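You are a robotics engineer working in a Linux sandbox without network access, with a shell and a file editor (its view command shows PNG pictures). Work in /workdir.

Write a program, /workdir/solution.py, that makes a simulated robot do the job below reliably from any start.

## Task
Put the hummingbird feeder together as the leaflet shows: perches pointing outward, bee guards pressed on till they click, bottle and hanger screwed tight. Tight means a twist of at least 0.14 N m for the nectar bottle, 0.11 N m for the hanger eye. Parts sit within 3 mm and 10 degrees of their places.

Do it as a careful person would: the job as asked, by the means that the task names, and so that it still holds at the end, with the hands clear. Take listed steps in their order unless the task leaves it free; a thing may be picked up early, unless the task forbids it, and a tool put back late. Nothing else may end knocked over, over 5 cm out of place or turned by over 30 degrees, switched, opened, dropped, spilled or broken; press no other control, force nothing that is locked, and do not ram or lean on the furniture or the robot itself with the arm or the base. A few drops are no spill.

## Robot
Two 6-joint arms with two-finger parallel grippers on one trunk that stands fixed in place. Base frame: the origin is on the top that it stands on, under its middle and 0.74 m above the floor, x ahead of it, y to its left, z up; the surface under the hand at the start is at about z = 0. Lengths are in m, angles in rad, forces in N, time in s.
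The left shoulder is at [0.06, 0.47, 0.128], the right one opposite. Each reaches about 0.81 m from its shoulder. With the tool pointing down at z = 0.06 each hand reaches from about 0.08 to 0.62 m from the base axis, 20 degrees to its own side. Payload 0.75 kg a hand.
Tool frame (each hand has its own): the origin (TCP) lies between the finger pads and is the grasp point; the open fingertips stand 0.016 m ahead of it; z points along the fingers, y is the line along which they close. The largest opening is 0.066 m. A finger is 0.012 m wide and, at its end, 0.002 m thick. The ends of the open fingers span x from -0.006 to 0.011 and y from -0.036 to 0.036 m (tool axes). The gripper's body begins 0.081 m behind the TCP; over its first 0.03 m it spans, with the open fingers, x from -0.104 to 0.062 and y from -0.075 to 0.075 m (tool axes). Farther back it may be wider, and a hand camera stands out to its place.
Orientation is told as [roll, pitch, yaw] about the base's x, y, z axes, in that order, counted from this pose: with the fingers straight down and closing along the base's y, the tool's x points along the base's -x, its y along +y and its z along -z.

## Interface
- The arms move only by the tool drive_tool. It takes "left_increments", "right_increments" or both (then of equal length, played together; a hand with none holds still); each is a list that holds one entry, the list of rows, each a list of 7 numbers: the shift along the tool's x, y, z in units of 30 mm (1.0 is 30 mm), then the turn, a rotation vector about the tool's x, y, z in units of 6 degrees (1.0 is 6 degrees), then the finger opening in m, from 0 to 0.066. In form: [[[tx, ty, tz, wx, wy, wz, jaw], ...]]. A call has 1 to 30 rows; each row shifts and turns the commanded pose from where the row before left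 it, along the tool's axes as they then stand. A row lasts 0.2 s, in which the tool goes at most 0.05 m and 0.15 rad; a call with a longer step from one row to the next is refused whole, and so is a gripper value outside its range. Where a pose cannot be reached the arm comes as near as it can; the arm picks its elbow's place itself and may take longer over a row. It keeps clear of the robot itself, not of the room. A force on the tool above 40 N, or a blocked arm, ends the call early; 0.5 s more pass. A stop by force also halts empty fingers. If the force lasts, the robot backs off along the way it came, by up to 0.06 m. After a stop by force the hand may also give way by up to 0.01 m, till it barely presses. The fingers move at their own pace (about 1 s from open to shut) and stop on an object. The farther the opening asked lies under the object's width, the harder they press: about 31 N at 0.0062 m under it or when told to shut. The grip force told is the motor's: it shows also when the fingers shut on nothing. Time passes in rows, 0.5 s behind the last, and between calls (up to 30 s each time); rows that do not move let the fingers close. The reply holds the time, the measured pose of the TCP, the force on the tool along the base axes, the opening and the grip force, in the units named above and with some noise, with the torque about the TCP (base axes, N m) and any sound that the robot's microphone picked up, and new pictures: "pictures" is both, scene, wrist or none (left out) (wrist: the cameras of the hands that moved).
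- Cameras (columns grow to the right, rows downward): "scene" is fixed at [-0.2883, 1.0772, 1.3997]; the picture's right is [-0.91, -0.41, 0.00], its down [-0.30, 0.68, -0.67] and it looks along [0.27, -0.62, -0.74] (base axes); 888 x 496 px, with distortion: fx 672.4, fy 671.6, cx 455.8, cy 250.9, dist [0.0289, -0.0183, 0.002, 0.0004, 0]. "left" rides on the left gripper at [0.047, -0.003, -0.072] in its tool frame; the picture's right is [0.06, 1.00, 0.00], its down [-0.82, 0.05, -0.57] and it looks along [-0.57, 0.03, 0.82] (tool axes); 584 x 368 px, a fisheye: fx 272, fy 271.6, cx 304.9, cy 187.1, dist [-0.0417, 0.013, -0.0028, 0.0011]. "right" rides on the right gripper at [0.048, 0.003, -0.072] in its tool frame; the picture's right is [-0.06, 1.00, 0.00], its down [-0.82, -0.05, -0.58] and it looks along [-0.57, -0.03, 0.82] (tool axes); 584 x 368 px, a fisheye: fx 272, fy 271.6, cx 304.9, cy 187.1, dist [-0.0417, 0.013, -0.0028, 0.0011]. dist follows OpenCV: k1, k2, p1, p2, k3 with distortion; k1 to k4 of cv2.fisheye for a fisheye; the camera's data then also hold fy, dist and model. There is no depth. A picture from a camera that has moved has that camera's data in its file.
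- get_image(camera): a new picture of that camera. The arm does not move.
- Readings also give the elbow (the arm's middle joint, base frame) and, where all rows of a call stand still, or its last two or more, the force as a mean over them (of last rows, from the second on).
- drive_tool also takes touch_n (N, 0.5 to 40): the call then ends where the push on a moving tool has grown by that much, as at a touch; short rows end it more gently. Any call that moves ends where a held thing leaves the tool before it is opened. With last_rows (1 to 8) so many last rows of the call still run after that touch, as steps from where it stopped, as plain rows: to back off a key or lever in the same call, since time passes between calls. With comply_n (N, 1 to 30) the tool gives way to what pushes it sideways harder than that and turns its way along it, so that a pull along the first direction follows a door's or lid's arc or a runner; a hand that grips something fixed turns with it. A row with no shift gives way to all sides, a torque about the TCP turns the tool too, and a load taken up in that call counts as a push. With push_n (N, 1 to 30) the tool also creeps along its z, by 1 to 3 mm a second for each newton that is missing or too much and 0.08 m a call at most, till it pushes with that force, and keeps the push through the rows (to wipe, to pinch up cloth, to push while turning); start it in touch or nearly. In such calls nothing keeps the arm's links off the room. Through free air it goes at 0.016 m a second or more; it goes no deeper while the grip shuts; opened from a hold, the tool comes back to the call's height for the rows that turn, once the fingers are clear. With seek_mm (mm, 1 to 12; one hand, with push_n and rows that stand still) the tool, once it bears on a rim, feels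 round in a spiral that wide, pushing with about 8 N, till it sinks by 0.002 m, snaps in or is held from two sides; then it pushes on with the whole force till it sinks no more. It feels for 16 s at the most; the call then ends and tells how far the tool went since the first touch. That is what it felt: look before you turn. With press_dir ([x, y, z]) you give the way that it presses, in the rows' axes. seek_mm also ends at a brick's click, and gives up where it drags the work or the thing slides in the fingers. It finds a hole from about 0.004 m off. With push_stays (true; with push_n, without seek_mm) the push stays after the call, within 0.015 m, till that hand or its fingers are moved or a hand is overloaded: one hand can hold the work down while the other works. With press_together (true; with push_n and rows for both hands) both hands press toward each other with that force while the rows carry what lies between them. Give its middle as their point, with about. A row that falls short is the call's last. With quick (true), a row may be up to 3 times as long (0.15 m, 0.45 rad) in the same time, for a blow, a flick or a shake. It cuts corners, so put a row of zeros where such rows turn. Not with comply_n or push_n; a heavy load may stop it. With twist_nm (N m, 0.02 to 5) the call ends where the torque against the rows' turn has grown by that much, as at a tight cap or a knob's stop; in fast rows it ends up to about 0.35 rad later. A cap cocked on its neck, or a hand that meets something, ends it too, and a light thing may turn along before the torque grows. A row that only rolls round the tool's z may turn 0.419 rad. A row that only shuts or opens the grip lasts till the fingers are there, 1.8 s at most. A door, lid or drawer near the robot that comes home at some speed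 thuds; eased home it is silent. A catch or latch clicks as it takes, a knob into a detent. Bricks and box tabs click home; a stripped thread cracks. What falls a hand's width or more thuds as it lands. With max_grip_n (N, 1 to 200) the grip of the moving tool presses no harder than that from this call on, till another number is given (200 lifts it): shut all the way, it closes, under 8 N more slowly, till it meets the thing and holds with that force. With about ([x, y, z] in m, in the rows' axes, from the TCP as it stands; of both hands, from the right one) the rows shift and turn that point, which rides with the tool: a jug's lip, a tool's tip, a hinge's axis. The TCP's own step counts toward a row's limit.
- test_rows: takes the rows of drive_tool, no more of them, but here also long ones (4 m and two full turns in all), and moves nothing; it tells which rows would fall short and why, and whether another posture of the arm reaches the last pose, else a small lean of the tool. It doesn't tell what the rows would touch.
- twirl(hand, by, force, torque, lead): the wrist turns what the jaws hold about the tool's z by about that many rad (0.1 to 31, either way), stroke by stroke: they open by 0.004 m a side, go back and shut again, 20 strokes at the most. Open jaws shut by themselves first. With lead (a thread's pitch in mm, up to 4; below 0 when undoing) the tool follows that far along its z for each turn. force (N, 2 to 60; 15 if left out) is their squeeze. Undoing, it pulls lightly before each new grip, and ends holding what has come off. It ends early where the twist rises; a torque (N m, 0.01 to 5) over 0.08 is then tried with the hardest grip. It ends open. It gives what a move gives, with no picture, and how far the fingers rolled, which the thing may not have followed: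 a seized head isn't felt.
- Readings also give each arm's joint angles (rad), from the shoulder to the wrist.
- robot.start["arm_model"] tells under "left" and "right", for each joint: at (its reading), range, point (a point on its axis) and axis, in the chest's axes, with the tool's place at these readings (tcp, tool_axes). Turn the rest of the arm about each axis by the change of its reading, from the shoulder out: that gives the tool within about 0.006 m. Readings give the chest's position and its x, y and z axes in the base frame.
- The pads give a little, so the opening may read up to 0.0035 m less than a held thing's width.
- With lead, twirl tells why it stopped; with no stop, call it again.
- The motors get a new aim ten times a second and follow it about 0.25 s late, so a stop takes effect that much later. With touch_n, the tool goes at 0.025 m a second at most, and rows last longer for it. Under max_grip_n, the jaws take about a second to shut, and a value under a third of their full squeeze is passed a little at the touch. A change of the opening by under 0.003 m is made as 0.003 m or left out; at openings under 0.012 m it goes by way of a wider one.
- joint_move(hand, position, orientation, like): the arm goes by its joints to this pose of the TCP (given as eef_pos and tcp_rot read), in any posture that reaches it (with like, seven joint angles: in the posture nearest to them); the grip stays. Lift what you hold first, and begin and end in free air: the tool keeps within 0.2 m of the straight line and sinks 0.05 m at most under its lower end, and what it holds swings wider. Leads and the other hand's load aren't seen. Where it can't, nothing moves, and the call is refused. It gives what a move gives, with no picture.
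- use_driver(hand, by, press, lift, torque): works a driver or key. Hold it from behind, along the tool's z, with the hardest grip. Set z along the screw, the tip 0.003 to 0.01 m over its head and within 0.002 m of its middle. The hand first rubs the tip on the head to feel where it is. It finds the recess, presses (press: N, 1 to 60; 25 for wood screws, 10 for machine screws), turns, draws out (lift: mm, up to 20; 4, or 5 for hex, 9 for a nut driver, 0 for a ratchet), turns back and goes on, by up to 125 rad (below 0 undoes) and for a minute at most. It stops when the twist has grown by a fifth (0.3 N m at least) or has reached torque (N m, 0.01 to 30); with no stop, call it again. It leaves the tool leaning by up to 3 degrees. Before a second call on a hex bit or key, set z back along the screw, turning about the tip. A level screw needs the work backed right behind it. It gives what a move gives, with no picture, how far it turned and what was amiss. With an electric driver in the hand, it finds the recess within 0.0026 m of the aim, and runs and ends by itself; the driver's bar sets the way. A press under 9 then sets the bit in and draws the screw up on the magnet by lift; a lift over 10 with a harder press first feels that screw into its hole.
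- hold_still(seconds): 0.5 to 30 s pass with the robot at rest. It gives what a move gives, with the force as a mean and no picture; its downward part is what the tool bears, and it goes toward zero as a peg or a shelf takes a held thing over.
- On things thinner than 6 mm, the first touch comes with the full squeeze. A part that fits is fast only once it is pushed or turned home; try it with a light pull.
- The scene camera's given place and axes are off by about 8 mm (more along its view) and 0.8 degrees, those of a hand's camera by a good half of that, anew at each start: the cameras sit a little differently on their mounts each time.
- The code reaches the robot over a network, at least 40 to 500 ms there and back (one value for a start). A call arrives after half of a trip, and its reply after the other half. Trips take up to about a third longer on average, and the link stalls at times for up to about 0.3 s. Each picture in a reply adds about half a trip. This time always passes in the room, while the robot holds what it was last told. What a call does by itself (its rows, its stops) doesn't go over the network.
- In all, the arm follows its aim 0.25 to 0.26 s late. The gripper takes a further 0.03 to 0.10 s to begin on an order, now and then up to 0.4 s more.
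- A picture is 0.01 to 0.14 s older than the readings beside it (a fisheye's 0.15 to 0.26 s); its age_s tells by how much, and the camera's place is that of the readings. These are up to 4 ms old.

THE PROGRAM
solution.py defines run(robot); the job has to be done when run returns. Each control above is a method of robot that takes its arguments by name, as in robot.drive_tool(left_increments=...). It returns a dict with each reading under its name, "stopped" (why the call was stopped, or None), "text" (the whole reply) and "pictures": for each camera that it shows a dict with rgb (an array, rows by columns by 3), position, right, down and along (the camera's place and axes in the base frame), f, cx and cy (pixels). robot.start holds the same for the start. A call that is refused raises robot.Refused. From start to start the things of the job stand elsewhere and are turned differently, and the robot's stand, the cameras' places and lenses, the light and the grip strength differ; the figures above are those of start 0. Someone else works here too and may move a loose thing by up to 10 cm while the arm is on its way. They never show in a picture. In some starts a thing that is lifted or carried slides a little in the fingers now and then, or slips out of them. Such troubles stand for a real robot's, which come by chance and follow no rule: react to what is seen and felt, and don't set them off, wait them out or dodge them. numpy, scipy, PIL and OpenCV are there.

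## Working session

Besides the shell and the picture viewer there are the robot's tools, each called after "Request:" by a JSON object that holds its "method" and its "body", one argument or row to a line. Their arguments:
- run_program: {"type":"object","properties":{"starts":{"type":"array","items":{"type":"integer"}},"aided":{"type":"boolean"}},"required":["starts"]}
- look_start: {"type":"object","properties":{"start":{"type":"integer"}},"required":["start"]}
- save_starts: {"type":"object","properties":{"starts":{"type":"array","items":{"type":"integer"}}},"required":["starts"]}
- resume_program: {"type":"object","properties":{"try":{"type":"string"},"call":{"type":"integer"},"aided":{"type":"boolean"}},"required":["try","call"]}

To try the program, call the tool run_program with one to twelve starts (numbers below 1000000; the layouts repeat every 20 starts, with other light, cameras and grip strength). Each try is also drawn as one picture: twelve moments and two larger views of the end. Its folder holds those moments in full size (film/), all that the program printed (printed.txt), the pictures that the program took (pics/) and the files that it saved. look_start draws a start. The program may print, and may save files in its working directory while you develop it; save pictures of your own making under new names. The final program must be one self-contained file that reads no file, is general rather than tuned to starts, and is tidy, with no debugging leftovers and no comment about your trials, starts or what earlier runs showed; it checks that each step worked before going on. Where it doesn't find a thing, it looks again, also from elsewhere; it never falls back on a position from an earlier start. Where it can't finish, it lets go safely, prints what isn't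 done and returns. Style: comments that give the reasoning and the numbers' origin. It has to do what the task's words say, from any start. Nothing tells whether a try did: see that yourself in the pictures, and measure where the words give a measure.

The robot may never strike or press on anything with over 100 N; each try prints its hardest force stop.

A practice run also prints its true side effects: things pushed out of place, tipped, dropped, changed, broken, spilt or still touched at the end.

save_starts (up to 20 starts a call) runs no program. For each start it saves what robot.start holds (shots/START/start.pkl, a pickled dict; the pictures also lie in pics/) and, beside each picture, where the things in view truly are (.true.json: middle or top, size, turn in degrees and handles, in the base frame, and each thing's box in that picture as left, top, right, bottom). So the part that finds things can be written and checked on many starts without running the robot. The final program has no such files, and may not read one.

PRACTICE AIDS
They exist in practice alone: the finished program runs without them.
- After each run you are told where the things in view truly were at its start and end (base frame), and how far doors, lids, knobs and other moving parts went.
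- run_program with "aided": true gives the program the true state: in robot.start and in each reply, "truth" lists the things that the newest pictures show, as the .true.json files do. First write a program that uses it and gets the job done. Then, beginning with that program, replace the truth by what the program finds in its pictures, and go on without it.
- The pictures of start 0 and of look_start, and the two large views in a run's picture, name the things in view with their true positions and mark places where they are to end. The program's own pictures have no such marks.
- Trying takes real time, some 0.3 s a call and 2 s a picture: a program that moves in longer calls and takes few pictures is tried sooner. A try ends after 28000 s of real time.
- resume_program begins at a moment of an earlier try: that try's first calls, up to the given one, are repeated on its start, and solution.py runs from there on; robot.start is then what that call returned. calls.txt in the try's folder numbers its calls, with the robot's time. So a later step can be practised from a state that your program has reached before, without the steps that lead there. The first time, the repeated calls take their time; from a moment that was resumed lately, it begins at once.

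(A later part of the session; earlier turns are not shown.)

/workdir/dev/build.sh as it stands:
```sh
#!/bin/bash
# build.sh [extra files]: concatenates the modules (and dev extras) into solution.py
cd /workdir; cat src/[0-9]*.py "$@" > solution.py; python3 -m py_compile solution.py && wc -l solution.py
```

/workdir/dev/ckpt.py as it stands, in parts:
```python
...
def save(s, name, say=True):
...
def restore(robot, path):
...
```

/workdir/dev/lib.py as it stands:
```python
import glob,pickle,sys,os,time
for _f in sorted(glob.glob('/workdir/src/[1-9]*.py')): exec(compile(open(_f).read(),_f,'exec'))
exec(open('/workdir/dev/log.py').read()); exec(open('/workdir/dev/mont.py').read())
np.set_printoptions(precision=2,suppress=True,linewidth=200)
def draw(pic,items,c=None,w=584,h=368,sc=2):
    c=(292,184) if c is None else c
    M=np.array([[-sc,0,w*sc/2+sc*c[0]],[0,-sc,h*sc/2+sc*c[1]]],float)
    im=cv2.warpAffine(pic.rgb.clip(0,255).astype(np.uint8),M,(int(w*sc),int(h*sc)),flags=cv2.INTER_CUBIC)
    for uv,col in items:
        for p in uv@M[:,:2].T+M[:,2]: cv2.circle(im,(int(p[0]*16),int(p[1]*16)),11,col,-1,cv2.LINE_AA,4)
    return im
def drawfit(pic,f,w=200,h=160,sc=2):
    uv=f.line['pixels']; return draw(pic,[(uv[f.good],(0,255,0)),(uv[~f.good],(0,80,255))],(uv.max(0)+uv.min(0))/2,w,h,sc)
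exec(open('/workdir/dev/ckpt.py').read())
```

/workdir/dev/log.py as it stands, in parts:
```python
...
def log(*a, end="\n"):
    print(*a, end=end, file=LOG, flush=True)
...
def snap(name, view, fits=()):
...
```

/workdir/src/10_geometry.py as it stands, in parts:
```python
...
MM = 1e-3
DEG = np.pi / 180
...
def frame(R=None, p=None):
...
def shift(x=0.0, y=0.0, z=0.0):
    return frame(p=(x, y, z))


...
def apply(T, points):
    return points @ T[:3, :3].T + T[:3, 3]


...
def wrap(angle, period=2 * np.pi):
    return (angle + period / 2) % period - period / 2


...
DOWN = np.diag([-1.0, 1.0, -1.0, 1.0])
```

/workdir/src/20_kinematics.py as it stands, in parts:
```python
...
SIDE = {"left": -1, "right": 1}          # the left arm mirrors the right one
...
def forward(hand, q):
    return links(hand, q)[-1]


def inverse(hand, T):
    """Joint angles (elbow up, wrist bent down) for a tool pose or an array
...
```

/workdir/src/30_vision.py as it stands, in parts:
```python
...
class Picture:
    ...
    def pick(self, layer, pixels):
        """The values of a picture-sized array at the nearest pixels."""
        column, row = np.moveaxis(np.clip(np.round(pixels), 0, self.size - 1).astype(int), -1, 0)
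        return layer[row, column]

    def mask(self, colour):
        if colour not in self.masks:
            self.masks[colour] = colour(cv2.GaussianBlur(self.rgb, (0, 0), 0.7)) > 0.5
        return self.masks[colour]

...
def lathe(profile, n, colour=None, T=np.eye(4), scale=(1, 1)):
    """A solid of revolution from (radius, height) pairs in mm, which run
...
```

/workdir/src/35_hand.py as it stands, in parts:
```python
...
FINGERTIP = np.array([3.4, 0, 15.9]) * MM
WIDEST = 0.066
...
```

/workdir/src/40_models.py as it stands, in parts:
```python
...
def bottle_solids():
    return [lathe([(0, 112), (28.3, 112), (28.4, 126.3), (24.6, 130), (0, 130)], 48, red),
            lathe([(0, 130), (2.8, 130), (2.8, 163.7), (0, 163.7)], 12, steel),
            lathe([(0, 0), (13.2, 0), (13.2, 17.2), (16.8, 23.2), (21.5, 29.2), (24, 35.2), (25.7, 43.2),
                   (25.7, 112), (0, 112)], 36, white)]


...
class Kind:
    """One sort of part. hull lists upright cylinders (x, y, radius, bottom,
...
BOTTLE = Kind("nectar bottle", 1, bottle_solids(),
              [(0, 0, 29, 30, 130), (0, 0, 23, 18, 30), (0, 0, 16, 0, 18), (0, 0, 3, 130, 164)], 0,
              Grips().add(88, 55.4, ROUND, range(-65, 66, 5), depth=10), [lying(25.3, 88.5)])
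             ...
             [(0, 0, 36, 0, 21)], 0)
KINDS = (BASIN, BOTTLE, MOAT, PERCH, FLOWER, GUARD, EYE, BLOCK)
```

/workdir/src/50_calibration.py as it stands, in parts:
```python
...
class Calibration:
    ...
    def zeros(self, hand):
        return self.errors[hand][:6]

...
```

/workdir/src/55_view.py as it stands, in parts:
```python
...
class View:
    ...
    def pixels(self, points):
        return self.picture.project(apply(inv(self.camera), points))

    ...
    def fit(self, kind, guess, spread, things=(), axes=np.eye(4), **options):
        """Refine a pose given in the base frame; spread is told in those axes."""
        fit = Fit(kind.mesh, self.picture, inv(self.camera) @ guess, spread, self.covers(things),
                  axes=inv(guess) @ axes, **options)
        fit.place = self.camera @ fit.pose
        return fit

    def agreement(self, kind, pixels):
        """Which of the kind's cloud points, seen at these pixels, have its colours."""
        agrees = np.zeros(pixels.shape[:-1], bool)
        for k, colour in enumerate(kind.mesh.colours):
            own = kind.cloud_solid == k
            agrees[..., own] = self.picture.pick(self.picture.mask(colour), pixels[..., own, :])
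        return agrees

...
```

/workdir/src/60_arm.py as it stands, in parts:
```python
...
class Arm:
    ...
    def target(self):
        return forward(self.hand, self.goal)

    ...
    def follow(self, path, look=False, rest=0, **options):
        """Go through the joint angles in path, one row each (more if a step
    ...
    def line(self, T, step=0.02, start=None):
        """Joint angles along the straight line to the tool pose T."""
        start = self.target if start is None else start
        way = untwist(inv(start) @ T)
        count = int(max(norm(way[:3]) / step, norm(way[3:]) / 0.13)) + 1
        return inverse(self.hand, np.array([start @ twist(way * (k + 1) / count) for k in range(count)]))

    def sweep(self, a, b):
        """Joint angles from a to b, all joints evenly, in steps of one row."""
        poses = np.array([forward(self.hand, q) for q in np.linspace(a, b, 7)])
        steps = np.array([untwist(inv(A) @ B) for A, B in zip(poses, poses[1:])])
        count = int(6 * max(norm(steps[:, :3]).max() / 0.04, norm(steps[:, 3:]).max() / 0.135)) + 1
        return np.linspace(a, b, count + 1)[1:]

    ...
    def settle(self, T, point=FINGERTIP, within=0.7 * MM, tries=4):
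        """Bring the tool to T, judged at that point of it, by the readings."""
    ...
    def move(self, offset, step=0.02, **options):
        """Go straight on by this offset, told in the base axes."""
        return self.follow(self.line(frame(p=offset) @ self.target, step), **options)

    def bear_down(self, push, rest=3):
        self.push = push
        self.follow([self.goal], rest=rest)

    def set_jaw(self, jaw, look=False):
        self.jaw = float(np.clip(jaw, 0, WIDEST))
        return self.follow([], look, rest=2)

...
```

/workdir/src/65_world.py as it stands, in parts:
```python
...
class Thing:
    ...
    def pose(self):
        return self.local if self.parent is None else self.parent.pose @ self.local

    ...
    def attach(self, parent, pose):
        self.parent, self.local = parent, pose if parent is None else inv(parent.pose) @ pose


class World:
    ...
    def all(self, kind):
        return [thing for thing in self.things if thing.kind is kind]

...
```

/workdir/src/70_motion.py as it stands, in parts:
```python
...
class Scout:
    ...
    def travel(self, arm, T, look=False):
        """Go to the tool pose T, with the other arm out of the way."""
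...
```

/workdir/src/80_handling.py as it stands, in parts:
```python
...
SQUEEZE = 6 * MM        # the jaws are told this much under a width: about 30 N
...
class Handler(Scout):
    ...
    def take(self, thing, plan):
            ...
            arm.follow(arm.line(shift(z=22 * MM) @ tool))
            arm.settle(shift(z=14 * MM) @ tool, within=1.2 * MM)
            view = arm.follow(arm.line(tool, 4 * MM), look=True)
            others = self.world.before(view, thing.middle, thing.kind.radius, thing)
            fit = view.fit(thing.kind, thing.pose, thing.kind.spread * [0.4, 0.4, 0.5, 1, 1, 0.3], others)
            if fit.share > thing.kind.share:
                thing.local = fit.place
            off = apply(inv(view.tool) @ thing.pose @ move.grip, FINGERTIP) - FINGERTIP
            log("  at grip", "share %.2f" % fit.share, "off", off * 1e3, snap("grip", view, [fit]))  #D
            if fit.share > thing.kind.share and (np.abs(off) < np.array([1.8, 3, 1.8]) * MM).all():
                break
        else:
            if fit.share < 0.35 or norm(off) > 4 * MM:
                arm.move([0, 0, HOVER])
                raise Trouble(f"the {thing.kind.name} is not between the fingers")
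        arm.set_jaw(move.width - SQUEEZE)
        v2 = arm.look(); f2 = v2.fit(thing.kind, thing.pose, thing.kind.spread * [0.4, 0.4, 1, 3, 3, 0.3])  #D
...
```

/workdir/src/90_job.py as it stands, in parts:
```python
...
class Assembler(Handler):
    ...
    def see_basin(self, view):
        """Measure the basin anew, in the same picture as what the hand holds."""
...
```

View /workdir/pics/a.png

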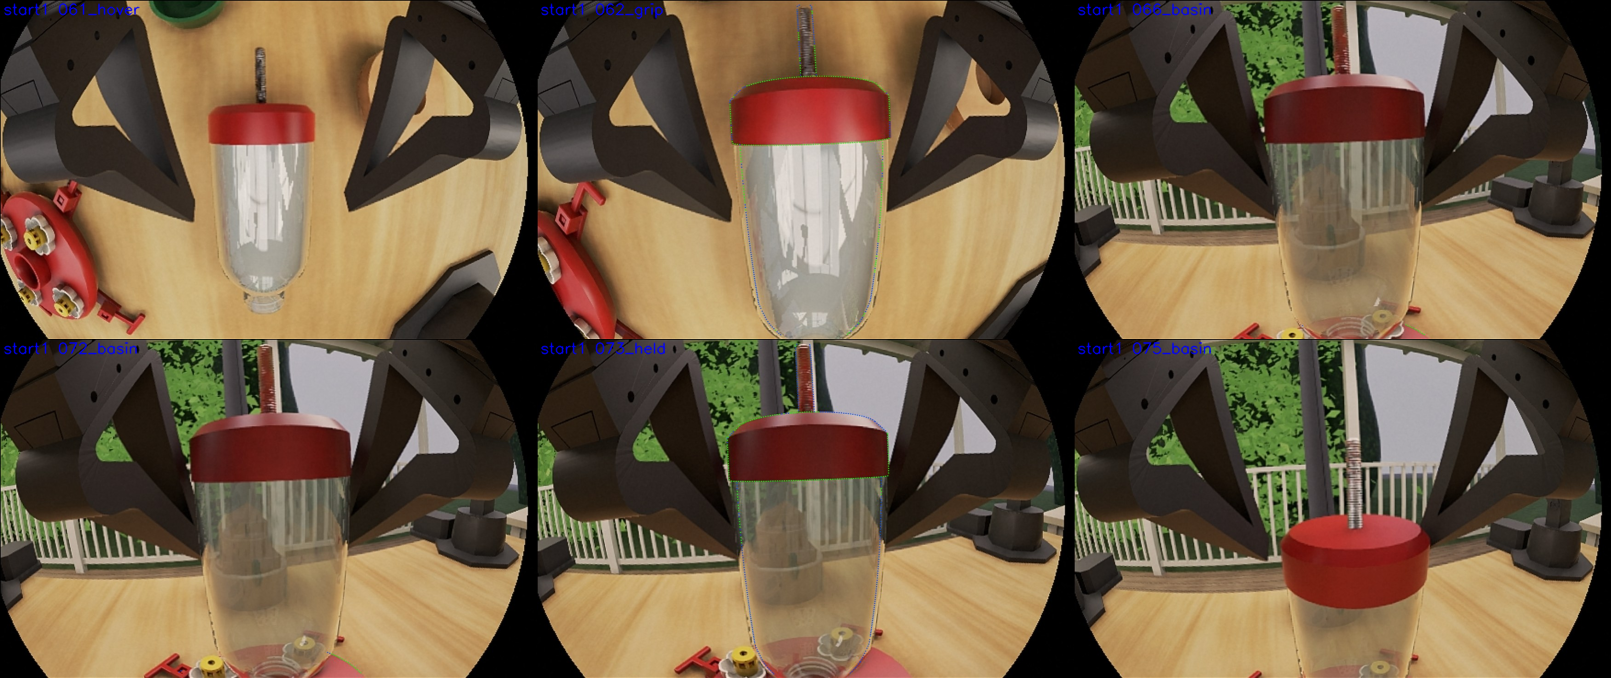

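```bash
cd /workdir && python3 - <<'E'
s=open('/workdir/src/40_models.py').read()
s=s.replace("lathe([(0, 130), (2.8, 130), (2.8, 163.7), (0, 163.7)], 12, steel)","lathe([(0, 130), (2.8, 130), (2.8, 163.7), (0, 163.7)], 12, any_colour)")
s=s.replace("KINDS = (","# Glass shows an outline only against the table; elsewhere cap and stud must do.\nCAP = Kind(\"cap\", 1, bottle_solids()[:2], [], 0)\nKINDS = (")
open('/workdir/src/40_models.py','w').write(s)
s=open('/workdir/src/55_view.py').read()
s=s.replace("            agrees[..., own] = self.picture.pick(self.picture.mask(colour), pixels[..., own, :])","            agrees[..., own] = self.picture.pick(self.picture.mask(colour), pixels[..., own, :])")
open('/workdir/src/55_view.py','w').write(s)
s=open('/workdir/src/80_handling.py').read()
s=s.replace('"off", off * 1e3, snap("grip"','"off", off * 1e3, "lag", (arm.pose[:3, 3] - arm.target[:3, 3]) * 1e3, "z", thing.pose[2, 3] * 1e3, snap("grip"')
open('/workdir/src/80_handling.py','w').write(s)
E
cat > dev/e4.py <<'E'

def tr(arm, name):
    return [(round(t["centre"][0] * 1e3, 1), round(t["centre"][1] * 1e3, 1), round(t["centre"][2] * 1e3, 1), round(t["yaw"], 1)) for t in arm.reply.get("truth", []) if name in t["name"]]
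def rolled(arm, T, roll):
    q = inverse(arm.hand, T); q[5] = roll * SIDE[arm.hand]; return forward(arm.hand, q)
def run(robot):
    s = restore(robot, "/workdir/runs/015_start1/fail.pkl"); arm = s.arms[1]; b = s.world.all(BOTTLE)[0]
    try:
        b.local = shift(z=.04); arm.jaw = WIDEST
        G = shift(z=117 * MM + FINGERTIP[2]) @ DOWN
        def tool(dz): return rolled(arm, frame(p=apply(b.pose, np.array([0, 0, G[2, 3]])) + [0, 0, dz]) @ DOWN, -2.7)
        view = s.travel(arm, tool(.055), look=True)
        for dz in (.025, .02):
            f = view.fit(CAP, b.pose, np.r_[[4 * MM] * 3, .02, .02, .001], reaches=(10, 7, 5, 3, 2, 2)); b.attach(s.basin, f.place)
            log("cap", f.share, f.inner, f.place[:3, 3] * 1e3, f.place[:2, 2], snap("cap", view, [f]))
            arm.settle(tool(dz), np.zeros(3), .6 * MM); view = arm.follow([], look=True)
        try: s.see_basin(view)
        except Trouble: pass
        view = arm.follow(arm.line(tool(0), 3 * MM), look=True); snap("top", view)
        arm.set_jaw(.0568 - SQUEEZE); log(arm.opening, arm.reply["right_grip_force"]); save(s, "top")
        arm.bear_down(3); z0 = arm.pose[2, 3]
        for stroke in range(4):
            for k in range(12):
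                v = arm.follow(arm.goal + np.outer([1, 2, 3], [0, 0, 0, 0, 0, .147]), look=k % 4 == 3, rest=2)
                lag = (arm.goal - arm.q)[5]
                log(stroke, k, "z %.1f lag %.0f" % ((arm.pose[2, 3] - z0) * 1e3, lag * 1e3), arm.reply["right_wrist_torque"][2], arm.reply["right_wrist_force"], tr(arm, "nectar"), tr(arm, "basin"))
                if lag > .035: break
            if lag > .035: break
            arm.bear_down(0); arm.set_jaw(WIDEST); here = arm.pose
            arm.follow(arm.sweep(arm.goal, np.r_[inverse("right", frame(arm.target[:3, :3], np.r_[arm.target[:2, 3], here[2, 3]]))[:5], -2.7]))
            arm.set_jaw(.0568 - SQUEEZE); arm.bear_down(3)
        arm.bear_down(0); arm.set_jaw(WIDEST); v = arm.move([0, 0, .055], look=True); snap("end", v); save(s, "screwed")
    except Exception:
        print(traceback.format_exc()[-500:]); save(s, "fail")
E
dev/build.sh dev/log.py dev/ckpt.py dev/e4.py; python3 -c "
exec(open('/workdir/dev/lib.py').read()); print(CAP.radius)"
```

```text
1873 solution.py
0.0383588491122971
```

Request:
{"method": "resume_program", "body": {
  "try": "015_start1",
  "call": 466,
  "aided": true
}}

```text
start 1: the program ran to its end; ended at 1363 s after 89 calls; force stops 0; side effects: none; picture: runs/016_start1/film.png
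truly, at the start (base frame, m): feeder basin middle [0.363, 0.059, 0.023], turned -4.0 degrees; feeder flower middle [0.348, 0.358, 0.005], turned -146.0 degrees; feeder perch middle [0.474, 0.23, 0.007], turned -147.0 degrees; feeder flower middle [0.27, 0.231, 0.005], turned 33.0 degrees; feeder perch middle [0.221, 0.419, 0.007], turned 115.0 degrees; feeder flower middle [0.409, -0.114, 0.005], turned -7.0 degrees; feeder perch middle [0.591, 0.309, 0.007], turned -138.0 degrees; feeder flower middle [0.218, 0.128, 0.005], turned -43.0 degrees; feeder perch middle [0.506, 0.088, 0.007], turned 71.0 degrees; ant moat middle [0.406, -0.187, 0.012], turned -69.0 degrees; bee guard middle [0.445, -0.301, 0.008], turned -177.0 degrees; bee guard middle [0.471, -0.086, 0.008], turned -141.0 degrees; bee guard middle [0.327, -0.079, 0.008], turned 33.0 degrees; bee guard middle [0.608, -0.238, 0.008], turned -133.0 degrees; nectar bottle middle [0.271, -0.229, 0.028], turned -97.0 degrees; hanger eye middle [0.507, -0.381, 0.007], turned -149.0 degrees
truly, at the end (base frame, m): feeder basin middle [0.204, -0.021, 0.023], turned 141.0 degrees; feeder flower middle [0.175, -0.057, 0.033], turned 0.0 degrees; feeder perch middle [0.261, 0.051, 0.012], turned 51.0 degrees; feeder flower middle [0.24, -0.05, 0.033], turned -168.0 degrees; feeder perch middle [0.146, -0.093, 0.012], turned -129.0 degrees; feeder flower middle [0.168, 0.008, 0.033], turned -170.0 degrees; feeder perch middle [0.275, -0.079, 0.011], turned -39.0 degrees; feeder flower middle [0.232, 0.015, 0.033], turned 121.0 degrees; feeder perch middle [0.132, 0.037, 0.011], turned 141.0 degrees; ant moat middle [0.406, -0.187, 0.012], turned -69.0 degrees; bee guard middle [0.168, 0.008, 0.041], turned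 58.0 degrees; bee guard middle [0.239, -0.05, 0.041], turned 79.0 degrees; bee guard middle [0.232, 0.015, 0.041], turned -124.0 degrees; bee guard middle [0.175, -0.057, 0.041], turned 93.0 degrees; nectar bottle middle [0.204, -0.021, 0.115], turned -123.0 degrees; hanger eye middle [0.507, -0.381, 0.007], turned -149.0 degrees
top t= 1199.3; screwed t= 1362.5;
```

```bash
cd /workdir && d=$(ls -d runs/* | tail -1); cut -c1-150 $d/log.txt | head -62
```

```text
cap 0.8818897637795275 0.7333333333333333 [202.302 -17.665  40.583] [-0.018  0.003] 1
cap 0.8407643312101911 0.8793103448275862 [202.297 -17.054  40.256] [-0.02  -0.001] 2
  basin share 0.93 0.85 n 85 tries 1 z 0.8 tilt [3. 2.] d [-1.   0.6 -1.   7.5] 3
0.0563 32.3
SAVED top at call 469
0 0 z -0.3 lag 9 0.11 [2.1, 6.7, 0.4] [(206.0, -21.0, 122.0, -19.0)] [(205.0, -21.0, 23.0, -45.0)]
0 1 z -0.3 lag 5 0.13 [3.2, 8.0, 1.5] [(205.0, -22.0, 122.0, -44.0)] [(205.0, -22.0, 23.0, -45.0)]
0 2 z -0.3 lag 9 0.11 [2.7, 10.5, 4.0] [(205.0, -22.0, 122.0, -69.0)] [(204.0, -22.0, 24.0, -45.0)]
0 3 z -0.3 lag 5 0.09 [1.9, 2.5, -0.6] [(205.0, -21.0, 122.0, -95.0)] [(204.0, -22.0, 24.0, -46.0)]
0 4 z -0.3 lag 6 0.15 [2.6, 10.3, 4.6] [(205.0, -22.0, 122.0, -120.0)] [(203.0, -22.0, 24.0, -46.0)]
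0 5 z -0.3 lag 11 0.08 [2.8, 7.2, 2.7] [(204.0, -23.0, 122.0, -145.0)] [(202.0, -23.0, 24.0, -45.0)]
0 6 z 0.0 lag 4 0.12 [2.1, 5.7, 1.2] [(205.0, -23.0, 122.0, -170.0)] [(203.0, -22.0, 25.0, -46.0)]
0 7 z 0.0 lag 7 0.1 [1.3, 2.7, -0.6] [(205.0, -22.0, 122.0, 164.0)] [(203.0, -21.0, 25.0, -47.0)]
0 8 z 0.0 lag 6 0.09 [1.8, 5.5, 0.5] [(204.0, -22.0, 122.0, 139.0)] [(203.0, -20.0, 25.0, -68.0)]
0 9 z 0.0 lag 9 0.08 [3.5, 6.9, 1.3] [(204.0, -22.0, 122.0, 114.0)] [(203.0, -20.0, 25.0, -86.0)]
0 10 z -0.6 lag 5 0.08 [1.3, 5.5, -0.6] [(204.0, -22.0, 121.0, 88.0)] [(204.0, -20.0, 25.0, -103.0)]
0 11 z -0.9 lag 6 0.1 [1.8, 3.4, 0.5] [(204.0, -22.0, 121.0, 63.0)] [(203.0, -21.0, 24.0, -128.0)]
1 0 z -0.9 lag 7 0.1 [1.0, 2.3, -0.6] [(205.0, -22.0, 120.0, 38.0)] [(205.0, -22.0, 23.0, -142.0)]
1 1 z -0.6 lag 8 0.09 [0.7, 1.6, -0.2] [(205.0, -22.0, 120.0, 13.0)] [(205.0, -23.0, 23.0, -142.0)]
1 2 z -0.6 lag 8 0.13 [1.6, 3.3, 0.0] [(205.0, -23.0, 120.0, -12.0)] [(205.0, -24.0, 24.0, -142.0)]
1 3 z -0.6 lag 12 0.12 [1.9, 4.3, 1.2] [(205.0, -23.0, 120.0, -37.0)] [(204.0, -24.0, 24.0, -142.0)]
1 4 z -0.6 lag 6 0.09 [0.4, 3.3, -0.7] [(204.0, -24.0, 120.0, -63.0)] [(203.0, -24.0, 24.0, -143.0)]
1 5 z -0.9 lag 8 0.1 [0.0, 0.0, -0.6] [(203.0, -24.0, 120.0, -88.0)] [(201.0, -24.0, 25.0, -149.0)]
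1 6 z -0.9 lag 9 0.16 [1.1, -0.2, -0.3] [(202.0, -24.0, 120.0, -113.0)] [(200.0, -23.0, 25.0, -164.0)]
1 7 z -0.9 lag 7 0.05 [2.4, 5.5, 0.2] [(201.0, -22.0, 120.0, -138.0)] [(200.0, -20.0, 25.0, 175.0)]
1 8 z -0.8 lag 9 0.09 [-0.8, -4.8, 0.5] [(201.0, -24.0, 119.0, -164.0)] [(199.0, -22.0, 25.0, 165.0)]
1 9 z -0.9 lag 7 0.1 [1.2, 4.5, -0.4] [(202.0, -22.0, 119.0, 171.0)] [(201.0, -20.0, 25.0, 140.0)]
1 10 z -0.9 lag 10 0.08 [0.5, 2.9, 0.2] [(202.0, -22.0, 119.0, 146.0)] [(201.0, -21.0, 24.0, 115.0)]
1 11 z -0.9 lag 9 0.09 [0.4, 0.5, -0.8] [(203.0, -21.0, 119.0, 121.0)] [(203.0, -20.0, 24.0, 90.0)]
2 0 z -0.9 lag 7 0.09 [0.0, 2.5, -0.5] [(204.0, -22.0, 118.0, 95.0)] [(203.0, -22.0, 23.0, 80.0)]
2 1 z -0.8 lag 12 0.18 [1.4, 3.4, 0.4] [(203.0, -22.0, 118.0, 70.0)] [(203.0, -22.0, 23.0, 76.0)]
2 2 z -0.8 lag 8 0.12 [0.5, 2.3, 0.3] [(203.0, -22.0, 118.0, 45.0)] [(202.0, -23.0, 24.0, 75.0)]
2 3 z -0.9 lag 16 0.11 [0.3, 2.5, -0.7] [(203.0, -23.0, 118.0, 20.0)] [(202.0, -24.0, 24.0, 76.0)]
2 4 z -0.9 lag 12 0.1 [1.6, 1.4, 1.0] [(203.0, -24.0, 118.0, -6.0)] [(202.0, -25.0, 24.0, 77.0)]
2 5 z -0.4 lag 9 0.14 [-0.2, -0.9, 0.5] [(204.0, -25.0, 118.0, -31.0)] [(202.0, -25.0, 25.0, 76.0)]
2 6 z -0.9 lag 9 0.16 [0.2, -2.3, 0.8] [(203.0, -24.0, 118.0, -56.0)] [(201.0, -24.0, 25.0, 75.0)]
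2 7 z -0.4 lag 10 0.04 [1.3, 1.6, -0.3] [(202.0, -23.0, 118.0, -82.0)] [(200.0, -22.0, 25.0, 56.0)]
2 8 z -0.4 lag 11 0.05 [2.7, 7.0, 0.9] [(203.0, -22.0, 118.0, -107.0)] [(201.0, -20.0, 25.0, 33.0)]
2 9 z -0.4 lag 12 0.08 [1.4, 5.2, -0.4] [(202.0, -21.0, 118.0, -132.0)] [(201.0, -19.0, 25.0, 8.0)]
2 10 z -0.4 lag 10 0.08 [0.9, 2.1, -0.1] [(203.0, -21.0, 118.0, -157.0)] [(202.0, -20.0, 25.0, -17.0)]
2 11 z -0.4 lag 11 0.09 [0.7, 4.2, 1.0] [(203.0, -21.0, 118.0, 177.0)] [(203.0, -20.0, 25.0, -42.0)]
3 0 z -0.4 lag 7 0.15 [-1.0, -0.2, -0.1] [(205.0, -21.0, 116.0, 152.0)] [(205.0, -21.0, 23.0, -57.0)]
3 1 z -0.4 lag 10 0.14 [1.3, 5.4, 1.3] [(205.0, -22.0, 116.0, 127.0)] [(205.0, -22.0, 23.0, -65.0)]
3 2 z -0.4 lag 15 0.13 [0.0, 0.8, -0.4] [(205.0, -23.0, 116.0, 102.0)] [(205.0, -24.0, 24.0, -65.0)]
3 3 z -0.4 lag 11 0.11 [2.2, 5.2, 1.2] [(205.0, -24.0, 116.0, 76.0)] [(204.0, -26.0, 24.0, -64.0)]
3 4 z -0.4 lag 12 0.16 [0.8, -1.9, 0.0] [(204.0, -26.0, 116.0, 51.0)] [(202.0, -25.0, 24.0, -66.0)]
3 5 z -0.4 lag 11 0.13 [0.0, -0.9, 0.6] [(202.0, -25.0, 116.0, 26.0)] [(200.0, -24.0, 25.0, -75.0)]
3 6 z -0.4 lag 18 0.13 [-0.6, -2.6, -1.3] [(200.0, -25.0, 116.0, 1.0)] [(199.0, -23.0, 25.0, -94.0)]
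3 7 z -0.4 lag 8 0.1 [1.9, 4.4, 0.3] [(200.0, -23.0, 116.0, -25.0)] [(200.0, -21.0, 25.0, -119.0)]
3 8 z -0.4 lag 9 0.08 [0.2, 2.6, -0.3] [(200.0, -22.0, 116.0, -50.0)] [(200.0, -20.0, 25.0, -144.0)]
3 9 z -0.4 lag 12 0.09 [-0.2, -2.1, -1.3] [(201.0, -21.0, 116.0, -75.0)] [(201.0, -20.0, 25.0, -169.0)]
3 10 z -0.4 lag 17 0.08 [2.1, 6.9, 0.3] [(201.0, -20.0, 116.0, -100.0)] [(202.0, -19.0, 25.0, 166.0)]
3 11 z -0.4 lag 11 0.13 [1.1, 3.7, -0.2] [(202.0, -20.0, 116.0, -126.0)] [(203.0, -20.0, 25.0, 140.0)]
SAVED screwed at call 545
```

```bash
cd /workdir
grep " 1199.3 " runs/016_start1/calls.txt; python3 - <<'E'
s=open('/workdir/dev/e4.py').read()
a=s.index("def run(")
s=s[:a]+'''def sink(arm):
    drop = arm.pose[2, 3] - arm.target[2, 3]
    if drop < 0: arm.follow(arm.line(shift(z=drop) @ arm.target))
def run(robot):
    s = restore(robot, "/workdir/runs/016_start1/top.pkl"); arm = s.arms[1]; b = s.world.all(BOTTLE)[0]
    def say(*a):
        lag = (arm.goal - arm.q)[5]
        log(*a, "z %.1f xy" % ((arm.pose[2, 3] - z0) * 1e3), ((arm.pose - arm.target)[:2, 3] * 1e3).round(1), "lag %.0f" % (lag * 1e3), arm.reply["right_wrist_torque"][2], arm.reply["right_wrist_force"][2], tr(arm, "nectar")[0][2:], tr(arm, "basin"))
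        return lag
    try:
        z0 = arm.pose[2, 3]; arm.follow([], look=True); arm.bear_down(14); y0 = tr(arm, "basin")[0][3]
        for stroke in range(7):
            for k in range(12):
                arm.follow(arm.goal + np.outer([1, 2, 3], [0, 0, 0, 0, 0, .147]), rest=2, look=k == 11)
                lag = (arm.goal - arm.q)[5]
                done = lag > .028 or abs(wrap((tr(arm, "basin")[0][3] - y0) * DEG)) > .2
                if k % 3 == 2 or done or lag > .016: say(stroke, k)
                if done: break
                sink(arm)
            if done: break
            arm.bear_down(0); arm.set_jaw(WIDEST)
            arm.follow(arm.sweep(arm.goal, np.r_[arm.goal[:5], -2.7]))
            arm.set_jaw(.0568 - SQUEEZE); arm.bear_down(14)
        arm.follow([np.r_[arm.goal[:5], arm.q[5]]], rest=2); arm.bear_down(0); arm.set_jaw(WIDEST); arm.follow(arm.sweep(arm.goal, np.r_[arm.goal[:5], -1])); save(s, "screwed")
        arm.set_jaw(.0568 - SQUEEZE); arm.bear_down(15); arm.bear_down(30)
        for k in range(22):
            arm.follow([arm.goal + [0, 0, 0, 0, 0, .012]], rest=3); say("ramp", "%.0f" % (arm.q[5] * 1e3))
        arm.follow([np.r_[arm.goal[:5], arm.q[5]]], rest=2); arm.bear_down(0); arm.set_jaw(WIDEST); v = arm.move([0, 0, .055], look=True); snap("end", v)
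    except Exception:
        print(traceback.format_exc()[-500:]); save(s, "fail")
'''
open('/workdir/dev/e4.py','w').write(s)
E
dev/build.sh dev/log.py dev/ckpt.py dev/e4.py
```

```text
479 1199.3 s drive_tool
1874 solution.py
```

Request:
{"method": "resume_program", "body": {
  "try": "016_start1",
  "call": 479,
  "aided": true
}}

```text
start 1: the program ran to its end; ended at 1361 s after 98 calls; force stops 0; side effects: none; picture: runs/017_start1/film.png
truly, at the start (base frame, m): feeder basin middle [0.363, 0.059, 0.023], turned -4.0 degrees; feeder flower middle [0.348, 0.358, 0.005], turned -146.0 degrees; feeder perch middle [0.474, 0.23, 0.007], turned -147.0 degrees; feeder flower middle [0.27, 0.231, 0.005], turned 33.0 degrees; feeder perch middle [0.221, 0.419, 0.007], turned 115.0 degrees; feeder flower middle [0.409, -0.114, 0.005], turned -7.0 degrees; feeder perch middle [0.591, 0.309, 0.007], turned -138.0 degrees; feeder flower middle [0.218, 0.128, 0.005], turned -43.0 degrees; feeder perch middle [0.506, 0.088, 0.007], turned 71.0 degrees; ant moat middle [0.406, -0.187, 0.012], turned -69.0 degrees; bee guard middle [0.445, -0.301, 0.008], turned -177.0 degrees; bee guard middle [0.471, -0.086, 0.008], turned -141.0 degrees; bee guard middle [0.327, -0.079, 0.008], turned 33.0 degrees; bee guard middle [0.608, -0.238, 0.008], turned -133.0 degrees; nectar bottle middle [0.271, -0.229, 0.028], turned -97.0 degrees; hanger eye middle [0.507, -0.381, 0.007], turned -149.0 degrees
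truly, at the end (base frame, m): feeder basin middle [0.203, -0.023, 0.023], turned -81.0 degrees; feeder flower middle [0.248, -0.016, 0.033], turned 138.0 degrees; feeder perch middle [0.112, -0.037, 0.011], turned -171.0 degrees; feeder flower middle [0.196, 0.022, 0.033], turned -31.0 degrees; feeder perch middle [0.293, -0.009, 0.011], turned 9.0 degrees; feeder flower middle [0.209, -0.068, 0.033], turned -32.0 degrees; feeder perch middle [0.188, 0.068, 0.011], turned 99.0 degrees; feeder flower middle [0.157, -0.031, 0.033], turned -101.0 degrees; feeder perch middle [0.216, -0.114, 0.011], turned -81.0 degrees; ant moat middle [0.406, -0.187, 0.012], turned -69.0 degrees; bee guard middle [0.21, -0.069, 0.041], turned -165.0 degrees; bee guard middle [0.195, 0.022, 0.041], turned -143.0 degrees; bee guard middle [0.157, -0.03, 0.041], turned 14.0 degrees; bee guard middle [0.248, -0.016, 0.041], turned -129.0 degrees; nectar bottle middle [0.203, -0.023, 0.114], turned -34.0 degrees; hanger eye middle [0.507, -0.381, 0.007], turned -149.0 degrees
screwed t= 1314.7;
```

```bash
cd /workdir && d=$(ls -d runs/* | tail -1); cut -c1-130 $d/log.txt | sed 's/\.0,/,/g; s/\.0)/)/g' | head -62
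```

```text
0 2 z -0.6 xy [1.3 1.2] lag 6 0.14 14.6 (121, -70) [(207, -22, 23, -41)]
0 5 z -1.8 xy [1.9 1.5] lag 8 0.1 16.1 (120, -145) [(207, -22, 23, -41)]
0 8 z -2.4 xy [2.2 0.6] lag 9 0.12 17.0 (119, 139) [(207, -22, 23, -41)]
0 11 z -3.6 xy [1.1 0.3] lag 6 0.12 16.5 (119, 63) [(207, -21, 23, -41)]
1 2 z -8.7 xy [-1.9  3.2] lag 9 0.17 18.9 (118, -13) [(205, -20, 23, -41)]
1 5 z -8.9 xy [0.4 4.1] lag 13 0.13 15.1 (117, -88) [(205, -20, 23, -41)]
1 8 z -11.1 xy [2.  1.9] lag 8 0.12 17.1 (116, -164) [(205, -20, 23, -41)]
1 11 z -12.3 xy [-0.2  1.3] lag 9 0.1 17.7 (115, 120) [(204, -19, 23, -42)]
2 2 z -16.8 xy [-3.2  5. ] lag 11 0.15 15.4 (114, 44) [(205, -19, 23, -43)]
2 3 z -17.7 xy [-2.7  5.9] lag 18 0.29 15.1 (114, 20) [(205, -19, 23, -43)]
2 4 z -17.7 xy [-2.3  5.2] lag 24 0.5 16.5 (114, -5) [(204, -20, 23, -52)]
2 5 z -17.7 xy [-0.3  5. ] lag 30 0.48 16.7 (114, -30) [(204, -20, 23, -77)]
SAVED screwed at call 538
ramp -1008 z -22.8 xy [-3.1  2.3] lag 20 0.38 26.4 (114, -30) [(203, -22, 23, -77)]
ramp -1006 z -22.8 xy [-3.6  2.5] lag 30 0.63 26.8 (114, -30) [(203, -22, 23, -77)]
ramp -1001 z -22.8 xy [-3.2  2.4] lag 37 0.81 26.0 (114, -30) [(203, -22, 23, -77)]
ramp -990 z -22.8 xy [-3.2  2.4] lag 38 0.75 25.2 (114, -30) [(203, -22, 23, -78)]
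ramp -971 z -22.8 xy [-3.2  2.4] lag 31 0.69 25.7 (114, -31) [(203, -22, 23, -79)]
ramp -955 z -22.8 xy [-4.2  2.2] lag 27 0.69 26.2 (114, -32) [(203, -22, 23, -80)]
ramp -954 z -22.8 xy [-4.2  2.2] lag 38 0.79 27.0 (114, -32) [(203, -22, 23, -80)]
ramp -938 z -22.8 xy [-4.2  2.2] lag 34 0.85 25.6 (114, -33) [(203, -22, 23, -80)]
ramp -929 z -22.8 xy [-4.2  2.2] lag 37 0.82 25.5 (114, -33) [(203, -22, 23, -81)]
ramp -894 z -24.2 xy [-3.7  2.2] lag 14 0.16 25.8 (114, -34) [(202, -22, 23, -81)]
ramp -877 z -24.8 xy [-3.3  2. ] lag 9 0.16 26.3 (114, -34) [(202, -22, 23, -81)]
ramp -866 z -26.3 xy [-3.4  1.8] lag 10 0.04 26.5 (114, -34) [(202, -22, 23, -81)]
ramp -858 z -27.6 xy [-3.8  1.8] lag 14 0.21 24.5 (114, -34) [(202, -22, 23, -81)]
ramp -842 z -29.0 xy [-3.4  1.7] lag 10 0.14 22.6 (114, -34) [(202, -22, 23, -81)]
ramp -835 z -29.0 xy [-3.4  1.7] lag 15 0.21 21.1 (114, -34) [(202, -22, 23, -81)]
ramp -821 z -29.4 xy [-3.3  2.1] lag 13 0.41 23.5 (114, -34) [(202, -22, 23, -81)]
ramp -816 z -29.4 xy [-3.3  2.1] lag 20 0.51 23.7 (114, -34) [(202, -22, 23, -81)]
ramp -809 z -29.4 xy [-3.3  2.1] lag 25 0.54 22.4 (114, -34) [(202, -22, 23, -82)]
ramp -795 z -30.3 xy [-2.9  2. ] lag 23 0.59 22.2 (114, -34) [(202, -22, 23, -82)]
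ramp -788 z -30.3 xy [-2.9  2. ] lag 28 0.56 21.2 (114, -34) [(202, -22, 23, -82)]
ramp -779 z -30.3 xy [-2.9  2. ] lag 31 0.62 20.9 (114, -34) [(202, -22, 23, -82)]
ramp -765 z -31.3 xy [-2.9  2. ] lag 29 0.68 20.8 (114, -34) [(202, -22, 23, -82)]
```

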